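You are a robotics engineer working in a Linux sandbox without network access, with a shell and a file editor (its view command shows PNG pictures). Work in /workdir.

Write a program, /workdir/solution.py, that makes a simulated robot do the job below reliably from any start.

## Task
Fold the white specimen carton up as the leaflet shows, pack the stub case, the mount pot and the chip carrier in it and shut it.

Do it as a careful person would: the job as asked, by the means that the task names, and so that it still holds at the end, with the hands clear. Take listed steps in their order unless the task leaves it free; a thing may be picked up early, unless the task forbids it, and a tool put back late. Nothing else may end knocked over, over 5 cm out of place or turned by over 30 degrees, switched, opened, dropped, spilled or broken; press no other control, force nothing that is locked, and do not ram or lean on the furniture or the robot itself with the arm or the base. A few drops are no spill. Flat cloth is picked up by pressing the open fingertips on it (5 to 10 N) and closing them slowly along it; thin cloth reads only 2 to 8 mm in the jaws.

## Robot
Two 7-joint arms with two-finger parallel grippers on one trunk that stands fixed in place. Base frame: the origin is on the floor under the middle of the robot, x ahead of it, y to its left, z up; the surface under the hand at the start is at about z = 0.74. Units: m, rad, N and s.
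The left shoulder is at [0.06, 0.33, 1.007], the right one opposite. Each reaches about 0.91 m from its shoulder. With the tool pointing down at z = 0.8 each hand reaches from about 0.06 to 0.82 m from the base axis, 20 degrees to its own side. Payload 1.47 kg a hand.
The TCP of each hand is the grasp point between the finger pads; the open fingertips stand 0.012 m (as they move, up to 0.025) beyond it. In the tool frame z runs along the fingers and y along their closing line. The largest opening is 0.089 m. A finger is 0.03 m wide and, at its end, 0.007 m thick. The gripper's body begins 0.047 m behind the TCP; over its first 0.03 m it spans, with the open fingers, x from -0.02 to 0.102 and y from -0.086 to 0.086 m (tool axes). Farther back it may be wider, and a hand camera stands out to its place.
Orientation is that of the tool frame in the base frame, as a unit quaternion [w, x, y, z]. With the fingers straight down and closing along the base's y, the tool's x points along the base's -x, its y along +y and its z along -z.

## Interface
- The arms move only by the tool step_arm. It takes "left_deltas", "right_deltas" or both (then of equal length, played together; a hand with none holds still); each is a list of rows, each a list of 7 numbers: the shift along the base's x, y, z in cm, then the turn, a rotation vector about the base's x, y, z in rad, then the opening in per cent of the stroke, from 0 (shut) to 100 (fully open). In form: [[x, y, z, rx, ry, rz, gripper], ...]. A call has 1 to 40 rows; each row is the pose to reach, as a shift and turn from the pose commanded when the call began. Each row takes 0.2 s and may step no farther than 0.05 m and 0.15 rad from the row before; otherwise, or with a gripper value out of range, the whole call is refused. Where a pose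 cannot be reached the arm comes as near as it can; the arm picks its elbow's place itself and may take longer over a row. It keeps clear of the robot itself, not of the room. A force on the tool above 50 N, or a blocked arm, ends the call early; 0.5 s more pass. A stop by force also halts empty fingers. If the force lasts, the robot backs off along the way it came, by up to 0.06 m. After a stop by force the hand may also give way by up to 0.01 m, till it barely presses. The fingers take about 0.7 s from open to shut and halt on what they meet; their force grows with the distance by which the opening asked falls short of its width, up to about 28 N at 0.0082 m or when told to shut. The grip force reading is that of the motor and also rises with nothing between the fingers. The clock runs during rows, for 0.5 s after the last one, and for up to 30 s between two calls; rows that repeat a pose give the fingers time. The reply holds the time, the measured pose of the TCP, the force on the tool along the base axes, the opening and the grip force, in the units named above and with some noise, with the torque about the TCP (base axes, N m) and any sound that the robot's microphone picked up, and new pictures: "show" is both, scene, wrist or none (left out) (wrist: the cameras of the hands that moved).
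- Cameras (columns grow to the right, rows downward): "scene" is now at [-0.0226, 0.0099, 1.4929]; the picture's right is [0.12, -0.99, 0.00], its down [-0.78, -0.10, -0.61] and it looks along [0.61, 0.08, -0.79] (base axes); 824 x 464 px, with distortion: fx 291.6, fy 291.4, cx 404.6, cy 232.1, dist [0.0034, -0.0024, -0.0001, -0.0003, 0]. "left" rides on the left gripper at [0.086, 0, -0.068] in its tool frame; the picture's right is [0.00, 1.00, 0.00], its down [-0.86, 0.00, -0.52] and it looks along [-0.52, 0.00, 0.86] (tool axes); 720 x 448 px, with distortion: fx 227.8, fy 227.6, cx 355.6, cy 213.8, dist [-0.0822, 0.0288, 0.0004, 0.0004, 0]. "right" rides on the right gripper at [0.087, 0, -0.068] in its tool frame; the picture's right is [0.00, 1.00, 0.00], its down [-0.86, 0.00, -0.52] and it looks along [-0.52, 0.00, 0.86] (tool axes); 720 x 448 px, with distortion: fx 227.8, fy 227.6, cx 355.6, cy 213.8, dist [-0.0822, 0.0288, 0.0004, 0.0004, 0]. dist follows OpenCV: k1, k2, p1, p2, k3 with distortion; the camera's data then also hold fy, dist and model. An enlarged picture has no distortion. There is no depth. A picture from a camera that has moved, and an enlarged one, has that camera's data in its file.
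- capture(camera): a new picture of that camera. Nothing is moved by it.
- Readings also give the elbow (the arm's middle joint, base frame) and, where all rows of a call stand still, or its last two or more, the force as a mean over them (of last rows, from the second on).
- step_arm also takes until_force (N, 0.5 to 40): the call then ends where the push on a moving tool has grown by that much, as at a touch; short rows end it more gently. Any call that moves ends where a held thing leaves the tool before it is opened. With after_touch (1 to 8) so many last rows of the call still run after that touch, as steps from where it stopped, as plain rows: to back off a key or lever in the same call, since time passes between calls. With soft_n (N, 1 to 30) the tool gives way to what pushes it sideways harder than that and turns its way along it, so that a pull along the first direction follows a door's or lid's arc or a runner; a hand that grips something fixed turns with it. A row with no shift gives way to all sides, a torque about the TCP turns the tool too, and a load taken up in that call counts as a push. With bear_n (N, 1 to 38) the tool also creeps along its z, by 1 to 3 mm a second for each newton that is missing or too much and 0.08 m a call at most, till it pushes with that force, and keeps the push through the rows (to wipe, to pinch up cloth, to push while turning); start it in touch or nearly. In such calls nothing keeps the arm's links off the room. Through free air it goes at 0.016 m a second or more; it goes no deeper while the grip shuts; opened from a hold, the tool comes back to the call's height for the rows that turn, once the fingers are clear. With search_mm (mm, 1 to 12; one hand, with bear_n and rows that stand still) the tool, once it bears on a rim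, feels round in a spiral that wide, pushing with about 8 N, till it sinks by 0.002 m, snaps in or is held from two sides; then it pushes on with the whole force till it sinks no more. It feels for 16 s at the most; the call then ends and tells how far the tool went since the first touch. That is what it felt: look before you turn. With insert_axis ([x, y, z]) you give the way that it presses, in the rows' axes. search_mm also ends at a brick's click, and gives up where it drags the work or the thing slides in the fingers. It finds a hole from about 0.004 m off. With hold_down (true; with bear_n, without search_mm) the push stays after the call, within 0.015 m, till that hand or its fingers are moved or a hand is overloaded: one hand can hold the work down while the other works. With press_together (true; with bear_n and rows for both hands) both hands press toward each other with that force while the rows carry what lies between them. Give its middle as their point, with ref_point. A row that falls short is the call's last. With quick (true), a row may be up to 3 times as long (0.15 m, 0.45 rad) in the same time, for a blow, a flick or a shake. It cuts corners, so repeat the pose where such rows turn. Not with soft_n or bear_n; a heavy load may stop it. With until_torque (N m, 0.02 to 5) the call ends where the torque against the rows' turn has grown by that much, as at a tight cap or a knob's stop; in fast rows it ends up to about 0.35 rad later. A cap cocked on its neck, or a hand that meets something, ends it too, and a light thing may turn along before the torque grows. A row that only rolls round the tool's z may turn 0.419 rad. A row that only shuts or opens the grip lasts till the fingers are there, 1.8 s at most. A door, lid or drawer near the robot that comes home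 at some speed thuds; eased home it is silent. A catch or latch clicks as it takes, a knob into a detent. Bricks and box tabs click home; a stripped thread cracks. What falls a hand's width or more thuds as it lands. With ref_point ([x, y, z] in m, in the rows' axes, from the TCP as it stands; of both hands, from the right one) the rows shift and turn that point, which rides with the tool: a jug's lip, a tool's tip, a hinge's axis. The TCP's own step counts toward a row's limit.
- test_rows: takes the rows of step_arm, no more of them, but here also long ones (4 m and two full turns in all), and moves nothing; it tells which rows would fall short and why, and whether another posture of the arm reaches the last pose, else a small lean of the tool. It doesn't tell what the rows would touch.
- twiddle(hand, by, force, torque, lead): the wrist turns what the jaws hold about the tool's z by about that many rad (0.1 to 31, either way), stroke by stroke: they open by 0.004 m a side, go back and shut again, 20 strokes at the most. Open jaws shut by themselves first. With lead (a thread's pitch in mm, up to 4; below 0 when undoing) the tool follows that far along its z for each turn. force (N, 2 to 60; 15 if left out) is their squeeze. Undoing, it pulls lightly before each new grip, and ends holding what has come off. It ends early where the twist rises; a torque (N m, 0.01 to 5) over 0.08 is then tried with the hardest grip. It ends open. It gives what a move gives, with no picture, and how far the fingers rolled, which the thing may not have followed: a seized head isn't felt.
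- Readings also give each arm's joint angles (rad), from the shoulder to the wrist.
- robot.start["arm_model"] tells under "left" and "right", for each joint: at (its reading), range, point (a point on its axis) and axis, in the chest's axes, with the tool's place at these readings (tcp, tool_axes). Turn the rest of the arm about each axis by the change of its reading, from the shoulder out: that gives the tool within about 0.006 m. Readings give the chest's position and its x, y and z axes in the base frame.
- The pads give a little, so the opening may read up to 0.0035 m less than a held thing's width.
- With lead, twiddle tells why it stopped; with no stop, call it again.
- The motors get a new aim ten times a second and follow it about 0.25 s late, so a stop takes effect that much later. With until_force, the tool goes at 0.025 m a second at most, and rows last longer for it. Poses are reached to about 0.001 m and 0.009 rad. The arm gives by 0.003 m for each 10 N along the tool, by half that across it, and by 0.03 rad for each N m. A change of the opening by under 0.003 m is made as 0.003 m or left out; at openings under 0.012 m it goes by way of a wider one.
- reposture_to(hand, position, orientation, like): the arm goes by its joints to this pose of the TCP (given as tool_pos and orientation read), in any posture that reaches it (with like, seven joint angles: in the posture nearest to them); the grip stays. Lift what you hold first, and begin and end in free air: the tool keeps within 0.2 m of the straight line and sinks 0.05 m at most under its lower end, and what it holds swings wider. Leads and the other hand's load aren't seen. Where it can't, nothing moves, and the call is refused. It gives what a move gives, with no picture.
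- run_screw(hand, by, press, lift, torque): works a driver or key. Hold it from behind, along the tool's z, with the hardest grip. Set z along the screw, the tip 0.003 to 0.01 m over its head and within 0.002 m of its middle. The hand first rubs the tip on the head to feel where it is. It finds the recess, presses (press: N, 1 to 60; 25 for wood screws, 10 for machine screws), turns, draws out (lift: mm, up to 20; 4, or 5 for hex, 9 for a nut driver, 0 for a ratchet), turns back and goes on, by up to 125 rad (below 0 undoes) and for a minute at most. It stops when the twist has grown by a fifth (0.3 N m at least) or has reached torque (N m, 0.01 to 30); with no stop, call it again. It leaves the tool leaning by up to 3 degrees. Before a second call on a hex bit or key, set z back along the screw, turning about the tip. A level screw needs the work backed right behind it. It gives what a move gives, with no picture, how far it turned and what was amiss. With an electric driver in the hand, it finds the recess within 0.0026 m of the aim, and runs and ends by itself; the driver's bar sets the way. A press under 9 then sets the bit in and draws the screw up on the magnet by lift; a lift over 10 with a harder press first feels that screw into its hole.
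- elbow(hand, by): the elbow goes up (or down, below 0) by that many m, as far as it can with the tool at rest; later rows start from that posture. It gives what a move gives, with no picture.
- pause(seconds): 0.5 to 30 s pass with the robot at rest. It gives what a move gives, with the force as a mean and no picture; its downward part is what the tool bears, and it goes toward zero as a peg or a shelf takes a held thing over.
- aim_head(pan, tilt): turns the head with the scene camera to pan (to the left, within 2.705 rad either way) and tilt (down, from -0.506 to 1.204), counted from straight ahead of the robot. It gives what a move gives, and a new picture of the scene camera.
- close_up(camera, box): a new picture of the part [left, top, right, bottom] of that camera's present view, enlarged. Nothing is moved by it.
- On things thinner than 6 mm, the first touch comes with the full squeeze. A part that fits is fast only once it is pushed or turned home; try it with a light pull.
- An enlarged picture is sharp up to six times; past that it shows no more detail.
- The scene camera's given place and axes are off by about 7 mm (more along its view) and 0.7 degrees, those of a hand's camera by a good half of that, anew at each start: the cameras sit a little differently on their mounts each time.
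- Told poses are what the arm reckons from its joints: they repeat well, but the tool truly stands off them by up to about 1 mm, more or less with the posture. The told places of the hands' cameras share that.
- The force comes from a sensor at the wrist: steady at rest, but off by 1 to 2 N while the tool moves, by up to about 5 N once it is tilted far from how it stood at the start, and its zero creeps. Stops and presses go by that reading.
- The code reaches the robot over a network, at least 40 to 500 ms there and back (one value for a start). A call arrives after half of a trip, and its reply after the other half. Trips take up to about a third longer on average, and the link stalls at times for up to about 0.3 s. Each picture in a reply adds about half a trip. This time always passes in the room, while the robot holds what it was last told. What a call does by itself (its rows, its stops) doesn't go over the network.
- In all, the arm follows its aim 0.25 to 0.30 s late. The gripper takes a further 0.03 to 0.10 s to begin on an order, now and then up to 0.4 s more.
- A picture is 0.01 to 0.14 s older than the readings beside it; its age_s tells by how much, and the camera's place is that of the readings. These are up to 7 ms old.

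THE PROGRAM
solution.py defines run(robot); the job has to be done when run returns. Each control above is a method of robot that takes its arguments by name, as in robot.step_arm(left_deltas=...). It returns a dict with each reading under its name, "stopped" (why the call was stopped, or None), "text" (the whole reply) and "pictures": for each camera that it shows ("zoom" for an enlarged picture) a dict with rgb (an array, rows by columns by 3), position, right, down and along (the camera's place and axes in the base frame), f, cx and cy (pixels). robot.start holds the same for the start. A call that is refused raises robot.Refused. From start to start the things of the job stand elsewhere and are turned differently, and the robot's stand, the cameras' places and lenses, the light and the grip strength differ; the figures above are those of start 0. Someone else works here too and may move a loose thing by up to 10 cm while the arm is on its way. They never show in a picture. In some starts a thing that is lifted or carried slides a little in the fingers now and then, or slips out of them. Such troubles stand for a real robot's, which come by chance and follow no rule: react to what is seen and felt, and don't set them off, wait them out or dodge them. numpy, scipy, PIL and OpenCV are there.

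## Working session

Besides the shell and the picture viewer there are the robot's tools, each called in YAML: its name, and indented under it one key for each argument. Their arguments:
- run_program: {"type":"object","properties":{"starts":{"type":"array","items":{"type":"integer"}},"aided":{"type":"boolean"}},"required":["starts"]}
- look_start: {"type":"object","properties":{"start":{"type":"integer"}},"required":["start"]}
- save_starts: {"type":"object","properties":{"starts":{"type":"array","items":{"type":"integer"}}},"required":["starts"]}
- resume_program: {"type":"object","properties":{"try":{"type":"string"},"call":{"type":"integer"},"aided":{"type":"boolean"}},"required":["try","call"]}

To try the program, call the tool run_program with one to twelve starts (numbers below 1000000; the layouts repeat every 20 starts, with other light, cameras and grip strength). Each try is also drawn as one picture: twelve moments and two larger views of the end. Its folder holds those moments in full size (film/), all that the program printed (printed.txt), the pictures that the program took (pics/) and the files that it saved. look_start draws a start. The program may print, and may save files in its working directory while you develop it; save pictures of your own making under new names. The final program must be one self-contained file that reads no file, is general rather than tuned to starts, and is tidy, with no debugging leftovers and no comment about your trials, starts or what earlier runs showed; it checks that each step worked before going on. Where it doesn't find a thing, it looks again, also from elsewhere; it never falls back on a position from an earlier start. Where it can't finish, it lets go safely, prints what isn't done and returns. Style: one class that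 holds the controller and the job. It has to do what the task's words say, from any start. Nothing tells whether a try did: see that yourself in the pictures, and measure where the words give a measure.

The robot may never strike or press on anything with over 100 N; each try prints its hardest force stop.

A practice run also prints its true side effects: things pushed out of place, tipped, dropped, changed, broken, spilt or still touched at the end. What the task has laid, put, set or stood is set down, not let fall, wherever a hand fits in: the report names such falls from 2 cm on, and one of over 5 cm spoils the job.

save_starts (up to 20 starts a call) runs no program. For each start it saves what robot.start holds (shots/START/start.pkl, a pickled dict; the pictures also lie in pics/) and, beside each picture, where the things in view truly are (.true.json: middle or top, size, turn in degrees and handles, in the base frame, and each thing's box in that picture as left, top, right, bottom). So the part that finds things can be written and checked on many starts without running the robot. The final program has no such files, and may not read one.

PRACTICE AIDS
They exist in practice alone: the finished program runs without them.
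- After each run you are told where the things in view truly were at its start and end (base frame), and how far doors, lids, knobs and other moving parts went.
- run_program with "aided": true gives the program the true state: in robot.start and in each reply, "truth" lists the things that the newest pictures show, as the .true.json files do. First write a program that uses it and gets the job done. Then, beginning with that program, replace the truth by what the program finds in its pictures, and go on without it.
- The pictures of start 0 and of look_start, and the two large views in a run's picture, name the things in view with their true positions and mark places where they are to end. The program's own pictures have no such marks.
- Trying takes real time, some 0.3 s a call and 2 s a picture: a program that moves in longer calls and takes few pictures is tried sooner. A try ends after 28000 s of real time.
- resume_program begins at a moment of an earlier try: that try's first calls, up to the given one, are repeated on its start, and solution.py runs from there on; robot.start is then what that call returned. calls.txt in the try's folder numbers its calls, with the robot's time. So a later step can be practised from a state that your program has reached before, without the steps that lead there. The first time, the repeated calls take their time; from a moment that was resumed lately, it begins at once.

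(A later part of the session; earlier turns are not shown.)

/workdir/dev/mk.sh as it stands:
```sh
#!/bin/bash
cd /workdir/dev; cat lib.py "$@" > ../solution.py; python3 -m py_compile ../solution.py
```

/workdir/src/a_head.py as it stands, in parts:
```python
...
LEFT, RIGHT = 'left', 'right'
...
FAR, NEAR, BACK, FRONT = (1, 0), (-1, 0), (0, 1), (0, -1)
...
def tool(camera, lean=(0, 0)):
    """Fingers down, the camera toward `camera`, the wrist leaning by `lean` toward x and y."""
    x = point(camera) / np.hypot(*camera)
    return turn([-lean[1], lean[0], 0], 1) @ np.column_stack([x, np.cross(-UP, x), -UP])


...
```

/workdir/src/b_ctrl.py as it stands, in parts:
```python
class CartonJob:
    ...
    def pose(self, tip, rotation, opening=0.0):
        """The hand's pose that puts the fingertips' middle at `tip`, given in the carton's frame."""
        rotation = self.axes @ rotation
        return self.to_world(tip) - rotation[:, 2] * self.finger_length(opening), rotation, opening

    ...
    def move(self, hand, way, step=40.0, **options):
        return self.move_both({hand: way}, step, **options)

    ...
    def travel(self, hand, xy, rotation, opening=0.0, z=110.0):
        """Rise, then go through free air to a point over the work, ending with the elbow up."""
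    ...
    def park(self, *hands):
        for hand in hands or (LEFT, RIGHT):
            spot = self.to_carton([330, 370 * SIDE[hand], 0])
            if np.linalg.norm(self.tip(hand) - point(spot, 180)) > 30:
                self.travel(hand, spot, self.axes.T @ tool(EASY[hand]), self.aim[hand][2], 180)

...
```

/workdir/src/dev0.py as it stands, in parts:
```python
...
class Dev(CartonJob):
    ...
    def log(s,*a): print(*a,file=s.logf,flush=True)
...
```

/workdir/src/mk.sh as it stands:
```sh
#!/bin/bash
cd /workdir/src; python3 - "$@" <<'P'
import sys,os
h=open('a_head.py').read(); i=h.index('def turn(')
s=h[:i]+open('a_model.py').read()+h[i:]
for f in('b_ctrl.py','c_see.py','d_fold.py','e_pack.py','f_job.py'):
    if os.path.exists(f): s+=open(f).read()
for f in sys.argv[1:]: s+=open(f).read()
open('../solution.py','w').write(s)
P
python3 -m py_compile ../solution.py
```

```bash
cd /workdir; for n in 1 8 3; do echo == $n; sed -n '/^front up/,/^clicked/p' runs/044_start$n/log.txt | sed -E 's/ (nfe|ffe|nbe|fbe)[=~][0-9]+//g' | cut -c1-190; done; for n in 7 13 14; do grep -E '^(front up|squared|tilted|150)' runs/044_start$n/log.txt| sed -E 's/ (nfe|ffe|nbe|fbe)[=~][0-9]+//g' | cut -c1-190; done
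```

```text
== 1
front up    c155 t282 L[-4,48,55] F[0,0,0] w0 R[1,-60,64] F[-1,0,4] w0 | -0,1,-0.2 t0 ns=70 fs=71 fw=89 wt=52 iw=11
squared     c159 t291 L[1,76,43] F[0,1,4] w58 R[2,-61,63] F[-1,0,3] w0 | 0,0,0.0 t0 ns=88 fs=88 fw=89 wt=53 iw=11
tilted      c161 t298 L[0,76,42] F[0,0,2] w58 R[1,-68,36] F[-1,0,2] w50 | -0,1,0.0 t0 ns=90 fs=90 fw=76 wt=92 iw=14
150         c162 t302 L[0,76,43] F[0,0,3] w58 R[1,-71,17] F[-1,1,0] w29 | 0,-1,0.0 t0 ns=90 fs=90 fw=87 wt=81 iw=69
  !stop stopped in row 12 (right hand): the held thing left the tool; the commanded pose is now the measured one
p11         c173 t321 L[0,26,3] F[0,-1,36] w0 R[0,-78,13] F[1,1,-1] w11 | -0,-0,0.1 t0 ns=88 fs=88 fw=90 wt=73 iw=106
z13 9.2 27  c174 t323 L[0,26,3] F[0,0,36] w0 R[0,-78,13] F[1,0,0] w9 | -0,-0,0.1 t0 ns=88 fs=88 fw=90 wt=74 iw=106
z16 9.2 27  c175 t324 L[0,26,3] F[0,0,37] w0 R[0,-78,13] F[3,2,-2] w9 | -0,-0,0.1 t0 ns=88 fs=88 fw=90 wt=74 iw=106
z20 9.2 27  c176 t326 L[0,26,3] F[-1,-1,37] w0 R[-1,-79,14] F[4,4,-10] w9 | -0,-0,-0.3 t0 ns=88 fs=88 fw=90 wt=74 iw=107
z12 9.2 27  c177 t328 L[-1,26,3] F[0,-2,36] w0 R[-1,-79,13] F[-3,-3,0] w9 | -1,-0,-0.3 t0 ns=88 fs=88 fw=90 wt=74 iw=107
z5 9.2 27   c178 t329 L[0,26,3] F[0,-1,36] w0 R[-1,-79,13] F[-8,-6,16] w9 | -0,-0,-0.3 t0 ns=88 fs=88 fw=90 wt=74 iw=106
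loose       c179 t332 L[0,26,3] F[-1,-1,36] w0 R[0,-77,6] F[0,0,0] w18 | -0,-0,-0.3 t0 ns=88 fs=88 fw=90 wt=75 iw=104
z13 9.7 16  c180 t334 L[-1,26,3] F[0,-2,35] w0 R[-1,-78,8] F[3,2,-9] w10 | -1,-0,-0.2 t1 ns=88 fs=88 fw=90 wt=75 iw=106
z16 9.7 16  c181 t335 L[-1,26,4] F[-1,-1,37] w0 R[-1,-78,10] F[3,3,-14] w10 | -1,-0,-0.2 t1 ns=88 fs=88 fw=90 wt=74 iw=106 bw=1
z20 10.0 17 c182 t336 L[-1,26,5] F[0,-2,35] w0 R[-1,-78,13] F[4,5,-16] w10 | -1,-0,-0.4 t2 ns=88 fs=88 fw=90 wt=74 iw=107 bw=2
z12 9.7 16  c183 t338 L[-1,26,3] F[0,-2,34] w0 R[-1,-79,8] F[-2,1,-12] w10 | -1,-0,-0.2 t1 ns=88 fs=88 fw=90 wt=74 iw=107
z5 9.7 17   c184 t340 L[-1,26,3] F[0,-2,34] w0 R[0,-78,6] F[-5,-2,-1] w10 | -1,-0,-0.1 t0 ns=88 fs=88 fw=90 wt=74 iw=107
loose       c185 t342 L[0,26,3] F[0,-2,34] w0 R[0,-77,6] F[0,0,0] w18 | -1,-0,-0.1 t0 ns=88 fs=88 fw=90 wt=74 iw=105
seated      c188 t349 L[0,26,53] F[0,0,0] w0 R[0,-70,90] F[0,0,0] w60 | -1,-0,-0.1 t0 ns=88 fs=88 fw=90 wt=74 iw=105
  ! heard: click, click
clicked 2   c200 t364 L[1,160,130] F[0,0,0] w0 R[1,-75,108] F[0,0,-1] w0 | 1,0,0.1 t0 ns=89 fs=89 fw=89 wt=90 iw=90
== 8
front up    c155 t329 L[-2,47,54] F[0,0,0] w0 R[0,-60,63] F[-1,-1,4] w0 | 0,1,0.2 t0 ns=72 fs=73 fw=91 wt=50 iw=9
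squared     c159 t354 L[0,76,43] F[0,-1,4] w58 R[0,-62,63] F[0,-1,3] w0 | 0,0,0.0 t0 ns=88 fs=89 fw=90 wt=51 iw=9
tilted      c161 t362 L[0,76,42] F[0,-1,3] w57 R[0,-67,36] F[0,-1,1] w50 | 0,1,-0.2 t0 ns=90 fs=90 fw=78 wt=93 iw=10
  !stop stopped in row 12 (right hand): the held thing left the tool; the commanded pose is now the measured one
150         c163 t366 L[0,76,42] F[0,-1,1] w58 R[0,-70,17] F[0,1,2] w28 | -0,0,-0.0 t0 ns=91 fs=91 fw=88 wt=86 iw=63
  !stop stopped in row 5 (right hand): the held thing left the tool; the commanded pose is now the measured one
  !stop stopped in row 12 (right hand): the held thing left the tool; the commanded pose is now the measured one
p11         c175 t390 L[0,24,3] F[-1,-1,36] w0 R[-1,-78,12] F[0,3,-2] w12 | -0,-0,-0.2 t0 ns=88 fs=88 fw=90 wt=70 iw=106
z13 9.2 28  c176 t392 L[0,24,3] F[-1,-1,36] w0 R[-1,-79,12] F[-2,-2,0] w9 | -0,-0,-0.2 t0 ns=88 fs=88 fw=90 wt=71 iw=109
z16 9.2 28  c177 t393 L[0,25,3] F[-1,-1,36] w0 R[-1,-79,12] F[-2,-3,-12] w9 | -0,-0,-0.0 t0 ns=88 fs=88 fw=90 wt=71 iw=109
z20 9.2 28  c178 t395 L[0,25,4] F[0,-1,36] w0 R[-1,-79,16] F[-2,0,-15] w9 | -0,0,0.1 t1 ns=88 fs=88 fw=90 wt=70 iw=110 bw=1
z12 9.2 28  c179 t397 L[1,25,3] F[1,-2,34] w0 R[-1,-79,12] F[-5,-5,-3] w9 | 0,0,0.0 t0 ns=88 fs=88 fw=90 wt=70 iw=110
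z5 9.2 28   c180 t399 L[1,25,3] F[1,-2,33] w0 R[-1,-79,12] F[-13,-7,17] w9 | 0,0,0.2 t0 ns=88 fs=88 fw=90 wt=70 iw=110
loose       c181 t403 L[1,25,3] F[1,-2,34] w0 R[0,-78,6] F[0,0,0] w18 | 1,0,0.1 t0 ns=88 fs=88 fw=90 wt=70 iw=109
z13 9.2 28  c182 t405 L[0,25,3] F[0,-1,35] w0 R[-1,-79,8] F[3,2,-9] w9 | -0,0,0.1 t1 ns=88 fs=88 fw=90 wt=70 iw=110
z16 9.2 28  c183 t407 L[0,25,4] F[0,-1,36] w0 R[-2,-79,10] F[3,3,-14] w9 | -1,0,-0.4 t1 ns=88 fs=88 fw=90 wt=70 iw=110 bw=1
z20 9.7 28  c184 t408 L[0,25,5] F[-1,-1,37] w0 R[-2,-79,13] F[4,4,-17] w10 | -1,-0,-0.5 t2 ns=88 fs=88 fw=90 wt=69 iw=111 bw=2
z12 9.2 28  c185 t410 L[0,25,3] F[0,-2,34] w0 R[-2,-79,8] F[-1,-2,-12] w9 | -1,-0,-0.3 t0 ns=88 fs=88 fw=90 wt=69 iw=111
z5 9.2 28   c186 t413 L[0,25,3] F[0,-2,33] w0 R[-1,-78,7] F[-7,-3,4] w9 | -0,0,0.2 t0 ns=88 fs=88 fw=90 wt=70 iw=111
loose       c187 t415 L[0,25,3] F[0,-2,33] w0 R[0,-76,6] F[0,1,1] w18 | -0,0,0.2 t0 ns=88 fs=88 fw=89 wt=72 iw=100
seated      c190 t423 L[-1,25,51] F[0,-1,0] w0 R[0,-70,90] F[0,-1,0] w60 | -0,0,0.1 t0 ns=74 fs=74 fw=52 wt=45 iw=58
clicked 0   c202 t442 L[1,160,130] F[0,0,0] w0 R[0,-75,118] F[0,0,0] w0 | 0,0,0.0 t0 ns=74 fs=75 fw=52 wt=44 iw=62
== 3
front up    c170 t301 L[-3,48,51] F[0,0,0] w0 R[0,-59,63] F[-1,-1,4] w0 | 0,1,0.0 t0 ns=71 fs=71 fw=90 wt=52 iw=10
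squared     c174 t319 L[1,77,43] F[0,0,3] w58 R[0,-60,63] F[0,0,3] w0 | 0,0,0.0 t0 ns=87 fs=89 fw=90 wt=53 iw=10
tilted      c176 t326 L[0,77,43] F[0,0,3] w58 R[0,-67,36] F[0,0,3] w50 | 0,2,-0.1 t0 ns=90 fs=91 fw=76 wt=92 iw=14
  !stop stopped in row 12 (right hand): the held thing left the tool; the commanded pose is now the measured one
150         c178 t330 L[0,77,43] F[0,0,1] w58 R[0,-70,17] F[0,0,-1] w29 | 0,-1,-0.1 t0 ns=90 fs=91 fw=87 wt=79 iw=71
p11         c188 t351 L[-1,25,3] F[0,-2,35] w0 R[-2,-77,11] F[0,2,-5] w12 | -0,0,-0.2 t0 ns=88 fs=88 fw=90 wt=70 iw=106
z13 9.2 21  c189 t352 L[-1,25,3] F[0,-2,35] w0 R[-1,-78,11] F[-2,0,-5] w9 | -0,0,-0.2 t0 ns=88 fs=88 fw=90 wt=70 iw=110
z16 9.2 21  c190 t354 L[-1,25,3] F[0,-1,36] w0 R[-1,-78,11] F[-2,-2,-12] w9 | -0,0,-0.1 t0 ns=88 fs=88 fw=90 wt=70 iw=110
z20 9.7 21  c191 t355 L[-1,25,5] F[-1,0,37] w0 R[-1,-78,15] F[1,2,-15] w10 | 0,0,-0.0 t2 ns=88 fs=88 fw=90 wt=70 iw=110 bw=2
z12 9.2 21  c192 t357 L[-1,25,3] F[1,-1,34] w0 R[-1,-78,11] F[-4,-1,-7] w9 | 0,0,0.0 t0 ns=88 fs=88 fw=90 wt=70 iw=110
z5 9.2 20   c193 t359 L[-1,25,3] F[2,-2,33] w0 R[-1,-78,11] F[-11,-2,9] w9 | 0,0,0.1 t0 ns=88 fs=88 fw=90 wt=70 iw=110
loose       c194 t361 L[0,25,3] F[1,-1,34] w0 R[0,-77,6] F[0,0,0] w18 | 0,0,0.1 t0 ns=88 fs=88 fw=90 wt=70 iw=109
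z13 9.2 12  c195 t363 L[-1,25,4] F[-1,0,35] w0 R[-2,-78,8] F[4,1,-7] w9 | -0,0,-0.2 t0 ns=88 fs=88 fw=90 wt=70 iw=110
z16 9.7 13  c196 t365 L[-2,25,4] F[-1,0,36] w0 R[-2,-78,10] F[4,1,-14] w10 | -1,0,-0.2 t1 ns=88 fs=88 fw=90 wt=70 iw=110 bw=1
z20 9.7 28  c197 t366 L[-2,25,5] F[-2,-1,37] w0 R[-3,-78,12] F[5,2,-17] w10 | -1,-0,-0.4 t2 ns=88 fs=88 fw=90 wt=70 iw=110 bw=2
z12 9.2 28  c198 t368 L[-1,25,4] F[0,-2,33] w0 R[-2,-78,8] F[-3,-1,-12] w9 | -1,0,-0.1 t0 ns=88 fs=88 fw=90 wt=70 iw=110
z5 9.2 28   c199 t370 L[-1,25,4] F[-1,0,34] w0 R[-1,-78,7] F[-7,-1,0] w9 | -1,1,-0.1 t0 ns=88 fs=88 fw=90 wt=70 iw=110
loose       c200 t372 L[-1,25,4] F[-1,0,34] w0 R[0,-76,6] F[0,0,0] w18 | -0,1,0.1 t0 ns=88 fs=88 fw=90 wt=71 iw=108
seated      c203 t378 L[-2,27,48] F[0,0,0] w0 R[0,-69,90] F[0,-1,0] w60 | -1,1,-0.0 t0 ns=88 fs=88 fw=90 wt=71 iw=107
  ! heard: click, click
clicked 2   c215 t393 L[1,159,130] F[0,0,0] w0 R[1,-75,105] F[0,0,0] w0 | -0,-0,-0.3 t0 ns=89 fs=89 fw=89 wt=90 iw=89
front up    c170 t307 L[-2,46,57] F[0,0,1] w0 R[1,-59,64] F[-1,-2,3] w0 | -0,1,0.1 t0 ns=72 fs=72 fw=92 wt=23 iw=42
squared     c174 t316 L[1,76,43] F[0,-1,4] w59 R[1,-61,63] F[-1,-4,3] w0 | 0,0,0.0 t0 ns=87 fs=88 fw=91 wt=26 iw=43
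tilted      c176 t324 L[0,77,42] F[0,0,2] w59 R[1,-66,36] F[1,-4,1] w50 | 0,17,0.3 t0 ns=89 fs=90 fw=1 wt=113 iw=42
150         c177 t327 L[0,77,41] F[0,0,2] w59 R[1,-70,18] F[1,-1,2] w29 | -0,20,0.2 t0 ns=89 fs=90 wt=126 iw=41
front up    c155 t330 L[-4,49,48] F[0,0,0] w0 R[0,-59,64] F[-2,1,7] w0 | 0,1,0.0 t0 ns=71 fs=72 fw=92 wt=12 iw=54
squared     c159 t341 L[1,76,44] F[0,0,4] w58 R[1,-61,64] F[-2,-1,5] w0 | 0,0,0.0 t0 ns=85 fs=87 fw=91 wt=13 iw=55
tilted      c161 t349 L[1,76,44] F[0,-1,4] w58 R[1,-66,36] F[-1,0,3] w50 | 1,3,0.5 t0 ns=87 fs=88 fw=20 wt=20 iw=148
150         c162 t352 L[1,76,44] F[0,0,3] w58 R[0,-70,17] F[0,1,2] w28 | 1,3,0.5 t0 ns=87 fs=88 fw=22 wt=20 iw=154
front up    c155 t275 L[-3,47,53] F[0,0,0] w0 R[0,-59,64] F[-1,0,6] w0 | 0,1,-0.1 t0 ns=71 fs=72 fw=95 wt=14 iw=49
squared     c159 t284 L[0,76,44] F[0,0,5] w58 R[0,-62,63] F[-2,-3,5] w0 | 0,0,0.1 t0 ns=86 fs=87 fw=91 wt=17 iw=52
tilted      c161 t291 L[0,77,43] F[0,0,3] w58 R[0,-66,36] F[-1,-1,3] w50 | 1,3,0.6 t0 ns=88 fs=89 fw=15 wt=52 iw=118
150         c162 t294 L[0,76,43] F[0,0,3] w58 R[0,-70,16] F[0,1,2] w28 | 1,3,0.5 t0 ns=88 fs=89 fw=20 wt=48 iw=129
```

```bash
cd /workdir; cat runs/044_start7/printed.txt | tail -30
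```

```text
(no output)
```

```bash
cd /workdir
cat > src/x2.py <<'E'
class X(Dev):
    def probe(s,hand,poses):
        start,facing,_=s.aim[hand]
        rows=[[*((p-start)/10).tolist(),*Rotation.from_matrix(R@facing.T).as_rotvec().tolist(),0.] for p,R,o in poses]
        r=s.robot.test_rows(**{hand+'_deltas':rows}); return r['text'].replace('\n',' ')
def run(robot):
    s=X(robot); s.park(); first=True
    for org in((400,-40),(365,-150),(520,-150)):
        s.origin=np.array([*org,800.]); s.yaw=0
        for xr,camr,leanr in((0,FAR,0),(25,FAR,20),(-25,FAR,-25)):
            s.park(LEFT)
            s.travel(RIGHT,(xr,-78),tool(camr,(leanr,0))); s.move(RIGHT,[s.pose([xr,-78,15],tool(camr,(leanr,0)))])
            for cam,xl,lean in ([(FAR,-60,(-20,40)),(FAR,-60,(-35,25)),(FAR,-60,(0,55)),(NEAR,-60,(-25,30)),(FRONT,-60,(-20,45))] if leanr>=0 else [(FAR,60,(20,40)),(FAR,60,(0,50)),(FRONT,60,(20,45))]):
                R=tool(cam,lean)
                s.travel(LEFT,(xl,120),R,z=120)
                t=s.probe(LEFT,[s.pose([xl,y,z],R) for y,z in((60,90),(0,70),(-20,65),(-40,60),(-60,57),(-76,55))])
                s.log(org,xr,leanr,cam,xl,lean,t[:400 if first else 150]); first=False
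E
src/mk.sh dev0.py x2.py
```

```text
(no output)
```

run_program:
  starts: [0]
  aided: true

```text
start 0: the program ran to its end; ended at 218 s after 117 calls; force stops 0; side effects: none; picture: runs/045_start0/film.png
truly, at the start (base frame, m): white specimen carton middle [0.503, -0.01, 0.741], turned 0.0 degrees; stub case middle [0.767, 0.145, 0.75], turned -102.0 degrees; white specimen carton inside top [0.503, -0.008, 0.743], turned 0.0 degrees; mount pot middle [0.737, -0.027, 0.75], turned -111.0 degrees; chip carrier middle [0.727, -0.148, 0.749], turned 54.0 degrees; white specimen carton inner wall middle [0.503, -0.17, 0.741], turned to 0.0 degrees (shut 90.0, open 0.0); white specimen carton wall top middle [0.503, -0.143, 0.741], turned to 0.0 degrees (shut 90.0, open 0.0); white specimen carton front wall middle [0.503, -0.116, 0.741], turned to -0.0 degrees (shut 90.0, open 0.0); white specimen carton left front ear middle [0.398, -0.117, 0.741], turned to -0.0 degrees (shut 90.0, open 0.0); white specimen carton right front ear middle [0.609, -0.117, 0.741], turned to -0.0 degrees (shut 90.0, open 0.0); white specimen carton left side middle [0.397, -0.01, 0.741], turned to -0.0 degrees (shut 90.0, open 0.0); white specimen carton right side middle [0.609, -0.01, 0.741], turned to -0.0 degrees (shut 90.0, open 0.0); white specimen carton left lid wing middle [0.407, 0.199, 0.741], turned to 0.0 degrees (shut 90.0, open 0.0); white specimen carton lid middle [0.503, 0.196, 0.741], turned to 0.0 degrees (shut 90.0, open 0.0); white specimen carton left back ear middle [0.398, 0.095, 0.741], turned to 0.0 degrees (shut 90.0, open 0.0); white specimen carton lid flap middle [0.503, 0.292, 0.741], turned to -0.0 degrees (shut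 90.0, open 0.0)
truly, at the end (base frame, m): white specimen carton middle [0.503, -0.01, 0.741], turned 0.0 degrees; stub case middle [0.767, 0.145, 0.75], turned -102.0 degrees; white specimen carton inside top [0.503, -0.008, 0.743], turned 0.0 degrees; mount pot middle [0.737, -0.027, 0.75], turned -111.0 degrees; chip carrier middle [0.727, -0.148, 0.749], turned 54.0 degrees; white specimen carton inner wall middle [0.503, -0.17, 0.741], turned to 0.0 degrees (shut 90.0, open 0.0); white specimen carton wall top middle [0.503, -0.143, 0.741], turned to 0.0 degrees (shut 90.0, open 0.0); white specimen carton front wall middle [0.503, -0.116, 0.741], turned to -0.0 degrees (shut 90.0, open 0.0); white specimen carton left front ear middle [0.398, -0.117, 0.741], turned to -0.0 degrees (shut 90.0, open 0.0); white specimen carton right front ear middle [0.609, -0.117, 0.741], turned to -0.0 degrees (shut 90.0, open 0.0); white specimen carton right side middle [0.609, -0.01, 0.741], turned to -0.0 degrees (shut 90.0, open 0.0); white specimen carton right back ear middle [0.608, 0.095, 0.741], turned to 0.0 degrees (shut 90.0, open 0.0); white specimen carton back wall middle [0.503, 0.096, 0.741], turned to 0.0 degrees (shut 90.0, open 0.0); white specimen carton left side middle [0.397, -0.01, 0.741], turned to -0.0 degrees (shut 90.0, open 0.0); white specimen carton right lid wing middle [0.598, 0.199, 0.741], turned to 0.0 degrees (shut 90.0, open 0.0); new target middle [0.69, -0.42, 0.759], turned -90.0 degrees
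truly, parts that move: white specimen carton inner wall turns from 90 (shut) to 0 (open) degrees: 0 at the start, 0 to 0 on the way, 0 at the end; white specimen carton wall top turns from 90 (shut) to 0 (open) degrees: 0 at the start, 0 to 0 on the way, 0 at the end; white specimen carton front wall turns from 90 (shut) to 0 (open) degrees: -0 at the start, -0 to -0 on the way, -0 at the end; white specimen carton left front ear turns from 90 (shut) to 0 (open) degrees: -0 at the start, -0 to -0 on the way, -0 at the end; white specimen carton right front ear turns from 90 (shut) to 0 (open) degrees: -0 at the start, -0 to -0 on the way, -0 at the end; white specimen carton left side turns from 90 (shut) to 0 (open) degrees: -0 at the start, -0 to -0 on the way, -0 at the end; white specimen carton right side turns from 90 (shut) to 0 (open) degrees: -0 at the start, -0 to -0 on the way, -0 at the end; white specimen carton left lid wing turns from 90 (shut) to 0 (open) degrees: 0 at the start, 0 to 0 on the way, 0 at the end
```

```bash
cd /workdir; cat runs/045_start0/log.txt | cut -c1-200
```

```text
(400, -40) 0 0 (1, 0) -60 (-20, 40) every row is in reach
(400, -40) 0 0 (1, 0) -60 (-35, 25) every row is in reach
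(400, -40) 0 0 (1, 0) -60 (0, 55) every row is in reach
(400, -40) 0 0 (-1, 0) -60 (-25, 30) every row is in reach
(400, -40) 0 0 (0, -1) -60 (-20, 45) every row is in reach
(400, -40) 25 20 (1, 0) -60 (-20, 40) every row is in reach
(400, -40) 25 20 (1, 0) -60 (-35, 25) every row is in reach
(400, -40) 25 20 (1, 0) -60 (0, 55) every row is in reach
(400, -40) 25 20 (-1, 0) -60 (-25, 30) every row is in reach
(400, -40) 25 20 (0, -1) -60 (-20, 45) every row is in reach
(400, -40) -25 -25 (1, 0) 60 (20, 40) every row is in reach
(400, -40) -25 -25 (1, 0) 60 (0, 50) every row is in reach
(400, -40) -25 -25 (0, -1) 60 (20, 45) every row is in reach
(365, -150) 0 0 (1, 0) -60 (-20, 40) every row is in reach
(365, -150) 0 0 (1, 0) -60 (-35, 25) every row is in reach
(365, -150) 0 0 (1, 0) -60 (0, 55) every row is in reach
(365, -150) 0 0 (-1, 0) -60 (-25, 30) every row is in reach
(365, -150) 0 0 (0, -1) -60 (-20, 45) every row is in reach
(365, -150) 25 20 (1, 0) -60 (-20, 40) every row is in reach
(365, -150) 25 20 (1, 0) -60 (-35, 25) every row is in reach
(365, -150) 25 20 (1, 0) -60 (0, 55) every row is in reach
(365, -150) 25 20 (-1, 0) -60 (-25, 30) every row is in reach
(365, -150) 25 20 (0, -1) -60 (-20, 45) every row is in reach
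(365, -150) -25 -25 (1, 0) 60 (20, 40) every row is in reach
(365, -150) -25 -25 (1, 0) 60 (0, 50) every row is in reach
(365, -150) -25 -25 (0, -1) 60 (20, 45) every row is in reach
(520, -150) 0 0 (1, 0) -60 (-20, 40) every row is in reach
(520, -150) 0 0 (1, 0) -60 (-35, 25) every row is in reach
(520, -150) 0 0 (1, 0) -60 (0, 55) every row is in reach
(520, -150) 0 0 (-1, 0) -60 (-25, 30) every row is in reach
(520, -150) 0 0 (0, -1) -60 (-20, 45) every row is in reach
(520, -150) 25 20 (1, 0) -60 (-20, 40) every row is in reach
(520, -150) 25 20 (1, 0) -60 (-35, 25) every row is in reach
(520, -150) 25 20 (1, 0) -60 (0, 55) every row is in reach
(520, -150) 25 20 (-1, 0) -60 (-25, 30) every row is in reach
(520, -150) 25 20 (0, -1) -60 (-20, 45) every row is in reach
(520, -150) -25 -25 (1, 0) 60 (20, 40) every row is in reach
(520, -150) -25 -25 (1, 0) 60 (0, 50) every row is in reach
(520, -150) -25 -25 (0, -1) 60 (20, 45) every row is in reach
```

```bash
cd /workdir; grep -rh -o ".\{0,160\}other arm.\{0,120\}" runs/*/printed.txt runs/*/log.txt runs/*/calls.txt 2>/dev/null | head -5; grep -n -E "^(ear|front up)" runs/044_start{7,8,13}/log.txt | cut -c1-50
```

```text
  off right 0.046 ['right hand out of reach, approached as far as the arm can: row 17 (row 17: the arm would meet the other arm; short by 0.007 m and 0.0 rad)']
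RuntimeError: reach ['right hand out of reach, approached as far as the arm can: row 17 (row 17: the arm would meet the other arm; short by 0.007 m and 0.0 rad)']
RuntimeError: reach ['right hand out of reach, approached as far as the arm can: row 23 (row 23: the arm would meet the other arm; short by 0.005 m and 0.0 rad)']
  ! left hand out of reach, approached as far as the arm can: row 25 (row 25: the arm would meet the other arm; short by 0.003 m and 0.0 rad)
runs/044_start7/log.txt:18:ear         c110 t191 L
runs/044_start7/log.txt:19:ear         c118 t208 L
runs/044_start7/log.txt:20:ear         c137 t243 L
runs/044_start7/log.txt:21:ear         c145 t261 L
runs/044_start7/log.txt:22:front up    c170 t307 L
runs/044_start8/log.txt:12:ear         c95 t199 L[
runs/044_start8/log.txt:13:ear         c103 t218 L
runs/044_start8/log.txt:14:ear         c122 t257 L
runs/044_start8/log.txt:15:ear         c130 t278 L
runs/044_start8/log.txt:16:front up    c155 t329 L
runs/044_start13/log.txt:12:ear         c95 t199 L
runs/044_start13/log.txt:13:ear         c103 t219 
runs/044_start13/log.txt:14:ear         c122 t257 
runs/044_start13/log.txt:15:ear         c130 t277 
runs/044_start13/log.txt:16:front up    c155 t330 
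```

```bash
cd /workdir; grep -n "arm_model" dev/*.py | head -5; sed -n 150,158p runs/044_start13/calls.txt | cut -c1-150; ls runs/044_start13 | head -50 | tr '\n' ' '
```

```text
dev/lib.py:50:        s.kin={h:Kin(s.r['arm_model'][h],np.array(s.r['chest position'])) for h in('left','right')}
150 310.5 s step_arm
151 315.4 s step_arm
152 316.9 s step_arm
153 325.9 s step_arm
154 327.6 s step_arm
155 330.5 s step_arm
156 335.0 s step_arm
157 335.4 s capture
158 336.0 s capture
calls.txt film film.png log.txt pics printed.txt rec001.pkl rec002.pkl rec003.pkl rec004.pkl rec005.pkl rec006.pkl rec007.pkl rec008.pkl rec009.pkl rec010.pkl rec011.pkl rec012.pkl rec013.pkl rec014.pkl rec015.pkl rec016.pkl rec017.pkl rec018.pkl rec019.pkl rec020.pkl rec021.pkl solution.py 
```

```bash
cd /workdir; cat > src/x2.py <<'E'
class X(Dev):
    def probe(s,hand,poses):
        start,facing,_=s.aim[hand]
        rows=[[*((p-start)/10).tolist(),*Rotation.from_matrix(R@facing.T).as_rotvec().tolist(),0.] for p,R,o in poses]
        r=s.robot.test_rows(**{hand+'_deltas':rows}); return r['text'].replace('\n',' ')
def run(robot):
    s=X(robot); s.park()
    for org in((400,-40),(365,-150)):
        s.origin=np.array([*org,800.]); s.yaw=0
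        for xr,camr,leanr in((40,FAR,0),):
            s.park(LEFT)
            s.travel(RIGHT,(xr,-78),tool(camr,(leanr,0))); s.move(RIGHT,[s.pose([xr,-78,13],tool(camr,(leanr,0)))])
            for cam,lean in [(FAR,(0,45)),(FAR,(-15,42)),(FAR,(-30,30)),(BACK,(-20,30)),(BACK,(-35,20)),(FRONT,(0,50)),(FRONT,(-15,50)),(FRONT,(-25,35)),(NEAR,(-10,40))]:
                R=tool(cam,lean)
                s.travel(LEFT,(-110,100),R,z=120)
                t=s.probe(LEFT,[s.pose([x,-78,52],R) for x in range(-110,41,10)])
                s.log(org,xr,leanr,cam,lean,t[:230])
E
src/mk.sh dev0.py x2.py
```

```text
(no output)
```

run_program:
  starts: [0]
  aided: true

```text
start 0: the program crashed; ended at 40 s after 22 calls; force stops 0; side effects: none; picture: runs/046_start0/film.png
truly, at the start (base frame, m): white specimen carton middle [0.503, -0.01, 0.741], turned 0.0 degrees; stub case middle [0.767, 0.145, 0.75], turned -102.0 degrees; white specimen carton inside top [0.503, -0.008, 0.743], turned 0.0 degrees; mount pot middle [0.737, -0.027, 0.75], turned -111.0 degrees; chip carrier middle [0.727, -0.148, 0.749], turned 54.0 degrees; white specimen carton inner wall middle [0.503, -0.17, 0.741], turned to 0.0 degrees (shut 90.0, open 0.0); white specimen carton wall top middle [0.503, -0.143, 0.741], turned to 0.0 degrees (shut 90.0, open 0.0); white specimen carton front wall middle [0.503, -0.116, 0.741], turned to -0.0 degrees (shut 90.0, open 0.0); white specimen carton left front ear middle [0.398, -0.117, 0.741], turned to -0.0 degrees (shut 90.0, open 0.0); white specimen carton right front ear middle [0.609, -0.117, 0.741], turned to -0.0 degrees (shut 90.0, open 0.0); white specimen carton left side middle [0.397, -0.01, 0.741], turned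 to -0.0 degrees (shut 90.0, open 0.0); white specimen carton right side middle [0.609, -0.01, 0.741], turned to -0.0 degrees (shut 90.0, open 0.0); white specimen carton left lid wing middle [0.407, 0.199, 0.741], turned to 0.0 degrees (shut 90.0, open 0.0); white specimen carton lid middle [0.503, 0.196, 0.741], turned to 0.0 degrees (shut 90.0, open 0.0); white specimen carton left back ear middle [0.398, 0.095, 0.741], turned to 0.0 degrees (shut 90.0, open 0.0); white specimen carton lid flap middle [0.503, 0.292, 0.741], turned to -0.0 degrees (shut 90.0, open 0.0)
truly, at the end (base frame, m): white specimen carton middle [0.503, -0.01, 0.741], turned 0.0 degrees; stub case middle [0.767, 0.145, 0.75], turned -102.0 degrees; white specimen carton inside top [0.503, -0.008, 0.743], turned 0.0 degrees; mount pot middle [0.737, -0.027, 0.75], turned -111.0 degrees; chip carrier middle [0.727, -0.148, 0.749], turned 54.0 degrees; white specimen carton left front ear middle [0.398, -0.117, 0.741], turned to -0.0 degrees (shut 90.0, open 0.0); white specimen carton front wall middle [0.503, -0.116, 0.741], turned to -0.0 degrees (shut 90.0, open 0.0); white specimen carton wall top middle [0.503, -0.143, 0.741], turned to 0.0 degrees (shut 90.0, open 0.0); white specimen carton inner wall middle [0.503, -0.17, 0.741], turned to 0.0 degrees (shut 90.0, open 0.0); white specimen carton left side middle [0.397, -0.01, 0.741], turned to -0.0 degrees (shut 90.0, open 0.0); white specimen carton right front ear middle [0.609, -0.117, 0.741], turned to -0.0 degrees (shut 90.0, open 0.0); white specimen carton right side middle [0.609, -0.01, 0.741], turned to -0.0 degrees (shut 90.0, open 0.0); white specimen carton left back ear middle [0.398, 0.095, 0.741], turned to 0.0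 degrees (shut 90.0, open 0.0); white specimen carton back wall middle [0.503, 0.096, 0.741], turned to 0.0 degrees (shut 90.0, open 0.0); white specimen carton left lid wing middle [0.407, 0.199, 0.741], turned to 0.0 degrees (shut 90.0, open 0.0); white specimen carton right back ear middle [0.608, 0.095, 0.741], turned to 0.0 degrees (shut 90.0, open 0.0)
truly, parts that move: white specimen carton inner wall turns from 90 (shut) to 0 (open) degrees: 0 at the start, 0 to 0 on the way, 0 at the end; white specimen carton wall top turns from 90 (shut) to 0 (open) degrees: 0 at the start, 0 to 0 on the way, 0 at the end; white specimen carton front wall turns from 90 (shut) to 0 (open) degrees: -0 at the start, -0 to -0 on the way, -0 at the end; white specimen carton left front ear turns from 90 (shut) to 0 (open) degrees: -0 at the start, -0 to -0 on the way, -0 at the end; white specimen carton right front ear turns from 90 (shut) to 0 (open) degrees: -0 at the start, -0 to -0 on the way, -0 at the end; white specimen carton left side turns from 90 (shut) to 0 (open) degrees: -0 at the start, -0 to -0 on the way, -0 at the end; white specimen carton right side turns from 90 (shut) to 0 (open) degrees: -0 at the start, -0 to -0 on the way, -0 at the end; white specimen carton left lid wing turns from 90 (shut) to 0 (open) degrees: 0 at the start, 0 to 0 on the way, 0 at the end
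Traceback (most recent call last):
  File "solution.py", line 599, in run
    s.travel(LEFT,(-110,100),R,z=120)
    ~~~~~~~~^^^^^^^^^^^^^^^^^^^^^^^^^
  File "solution.py", line 243, in travel
    self.call('reposture_to', hand=hand, position=(goal[0] / 1000).tolist(), orientation=[w, x, y, z],
    ~~~~~~~~~^^^^^^^^^^^^^^^^^^^^^^^^^^^^^^^^^^^^^^^^^^^^^^^^^^^^^^^^^^^^^^^^^^^^^^^^^^^^^^^^^^^^^^^^^
  File "solution.py", line 554, in call
    s.ncall+=1; r=CartonJob.call(s,control,**a); s.eat(r)
                  ~~~~~~~~~~~~~~^^^^^^^^^^^^^^^
  File "solution.py", line 138, in call
    reply = getattr(self.robot, control)(**arguments)
Refused: it found no way there; nothing moved
```

```bash
cd /workdir; cat runs/046_start0/log.txt | cut -c1-260
```

```text
(400, -40) 40 0 (1, 0) (0, 45) every row is in reach
(400, -40) 40 0 (1, 0) (-15, 42) every row is in reach
(400, -40) 40 0 (1, 0) (-30, 30) every row is in reach
(400, -40) 40 0 (0, 1) (-20, 30) every row is in reach
(400, -40) 40 0 (0, 1) (-35, 20) every row is in reach
(400, -40) 40 0 (0, -1) (0, 50) every row is in reach
(400, -40) 40 0 (0, -1) (-15, 50) every row is in reach
```

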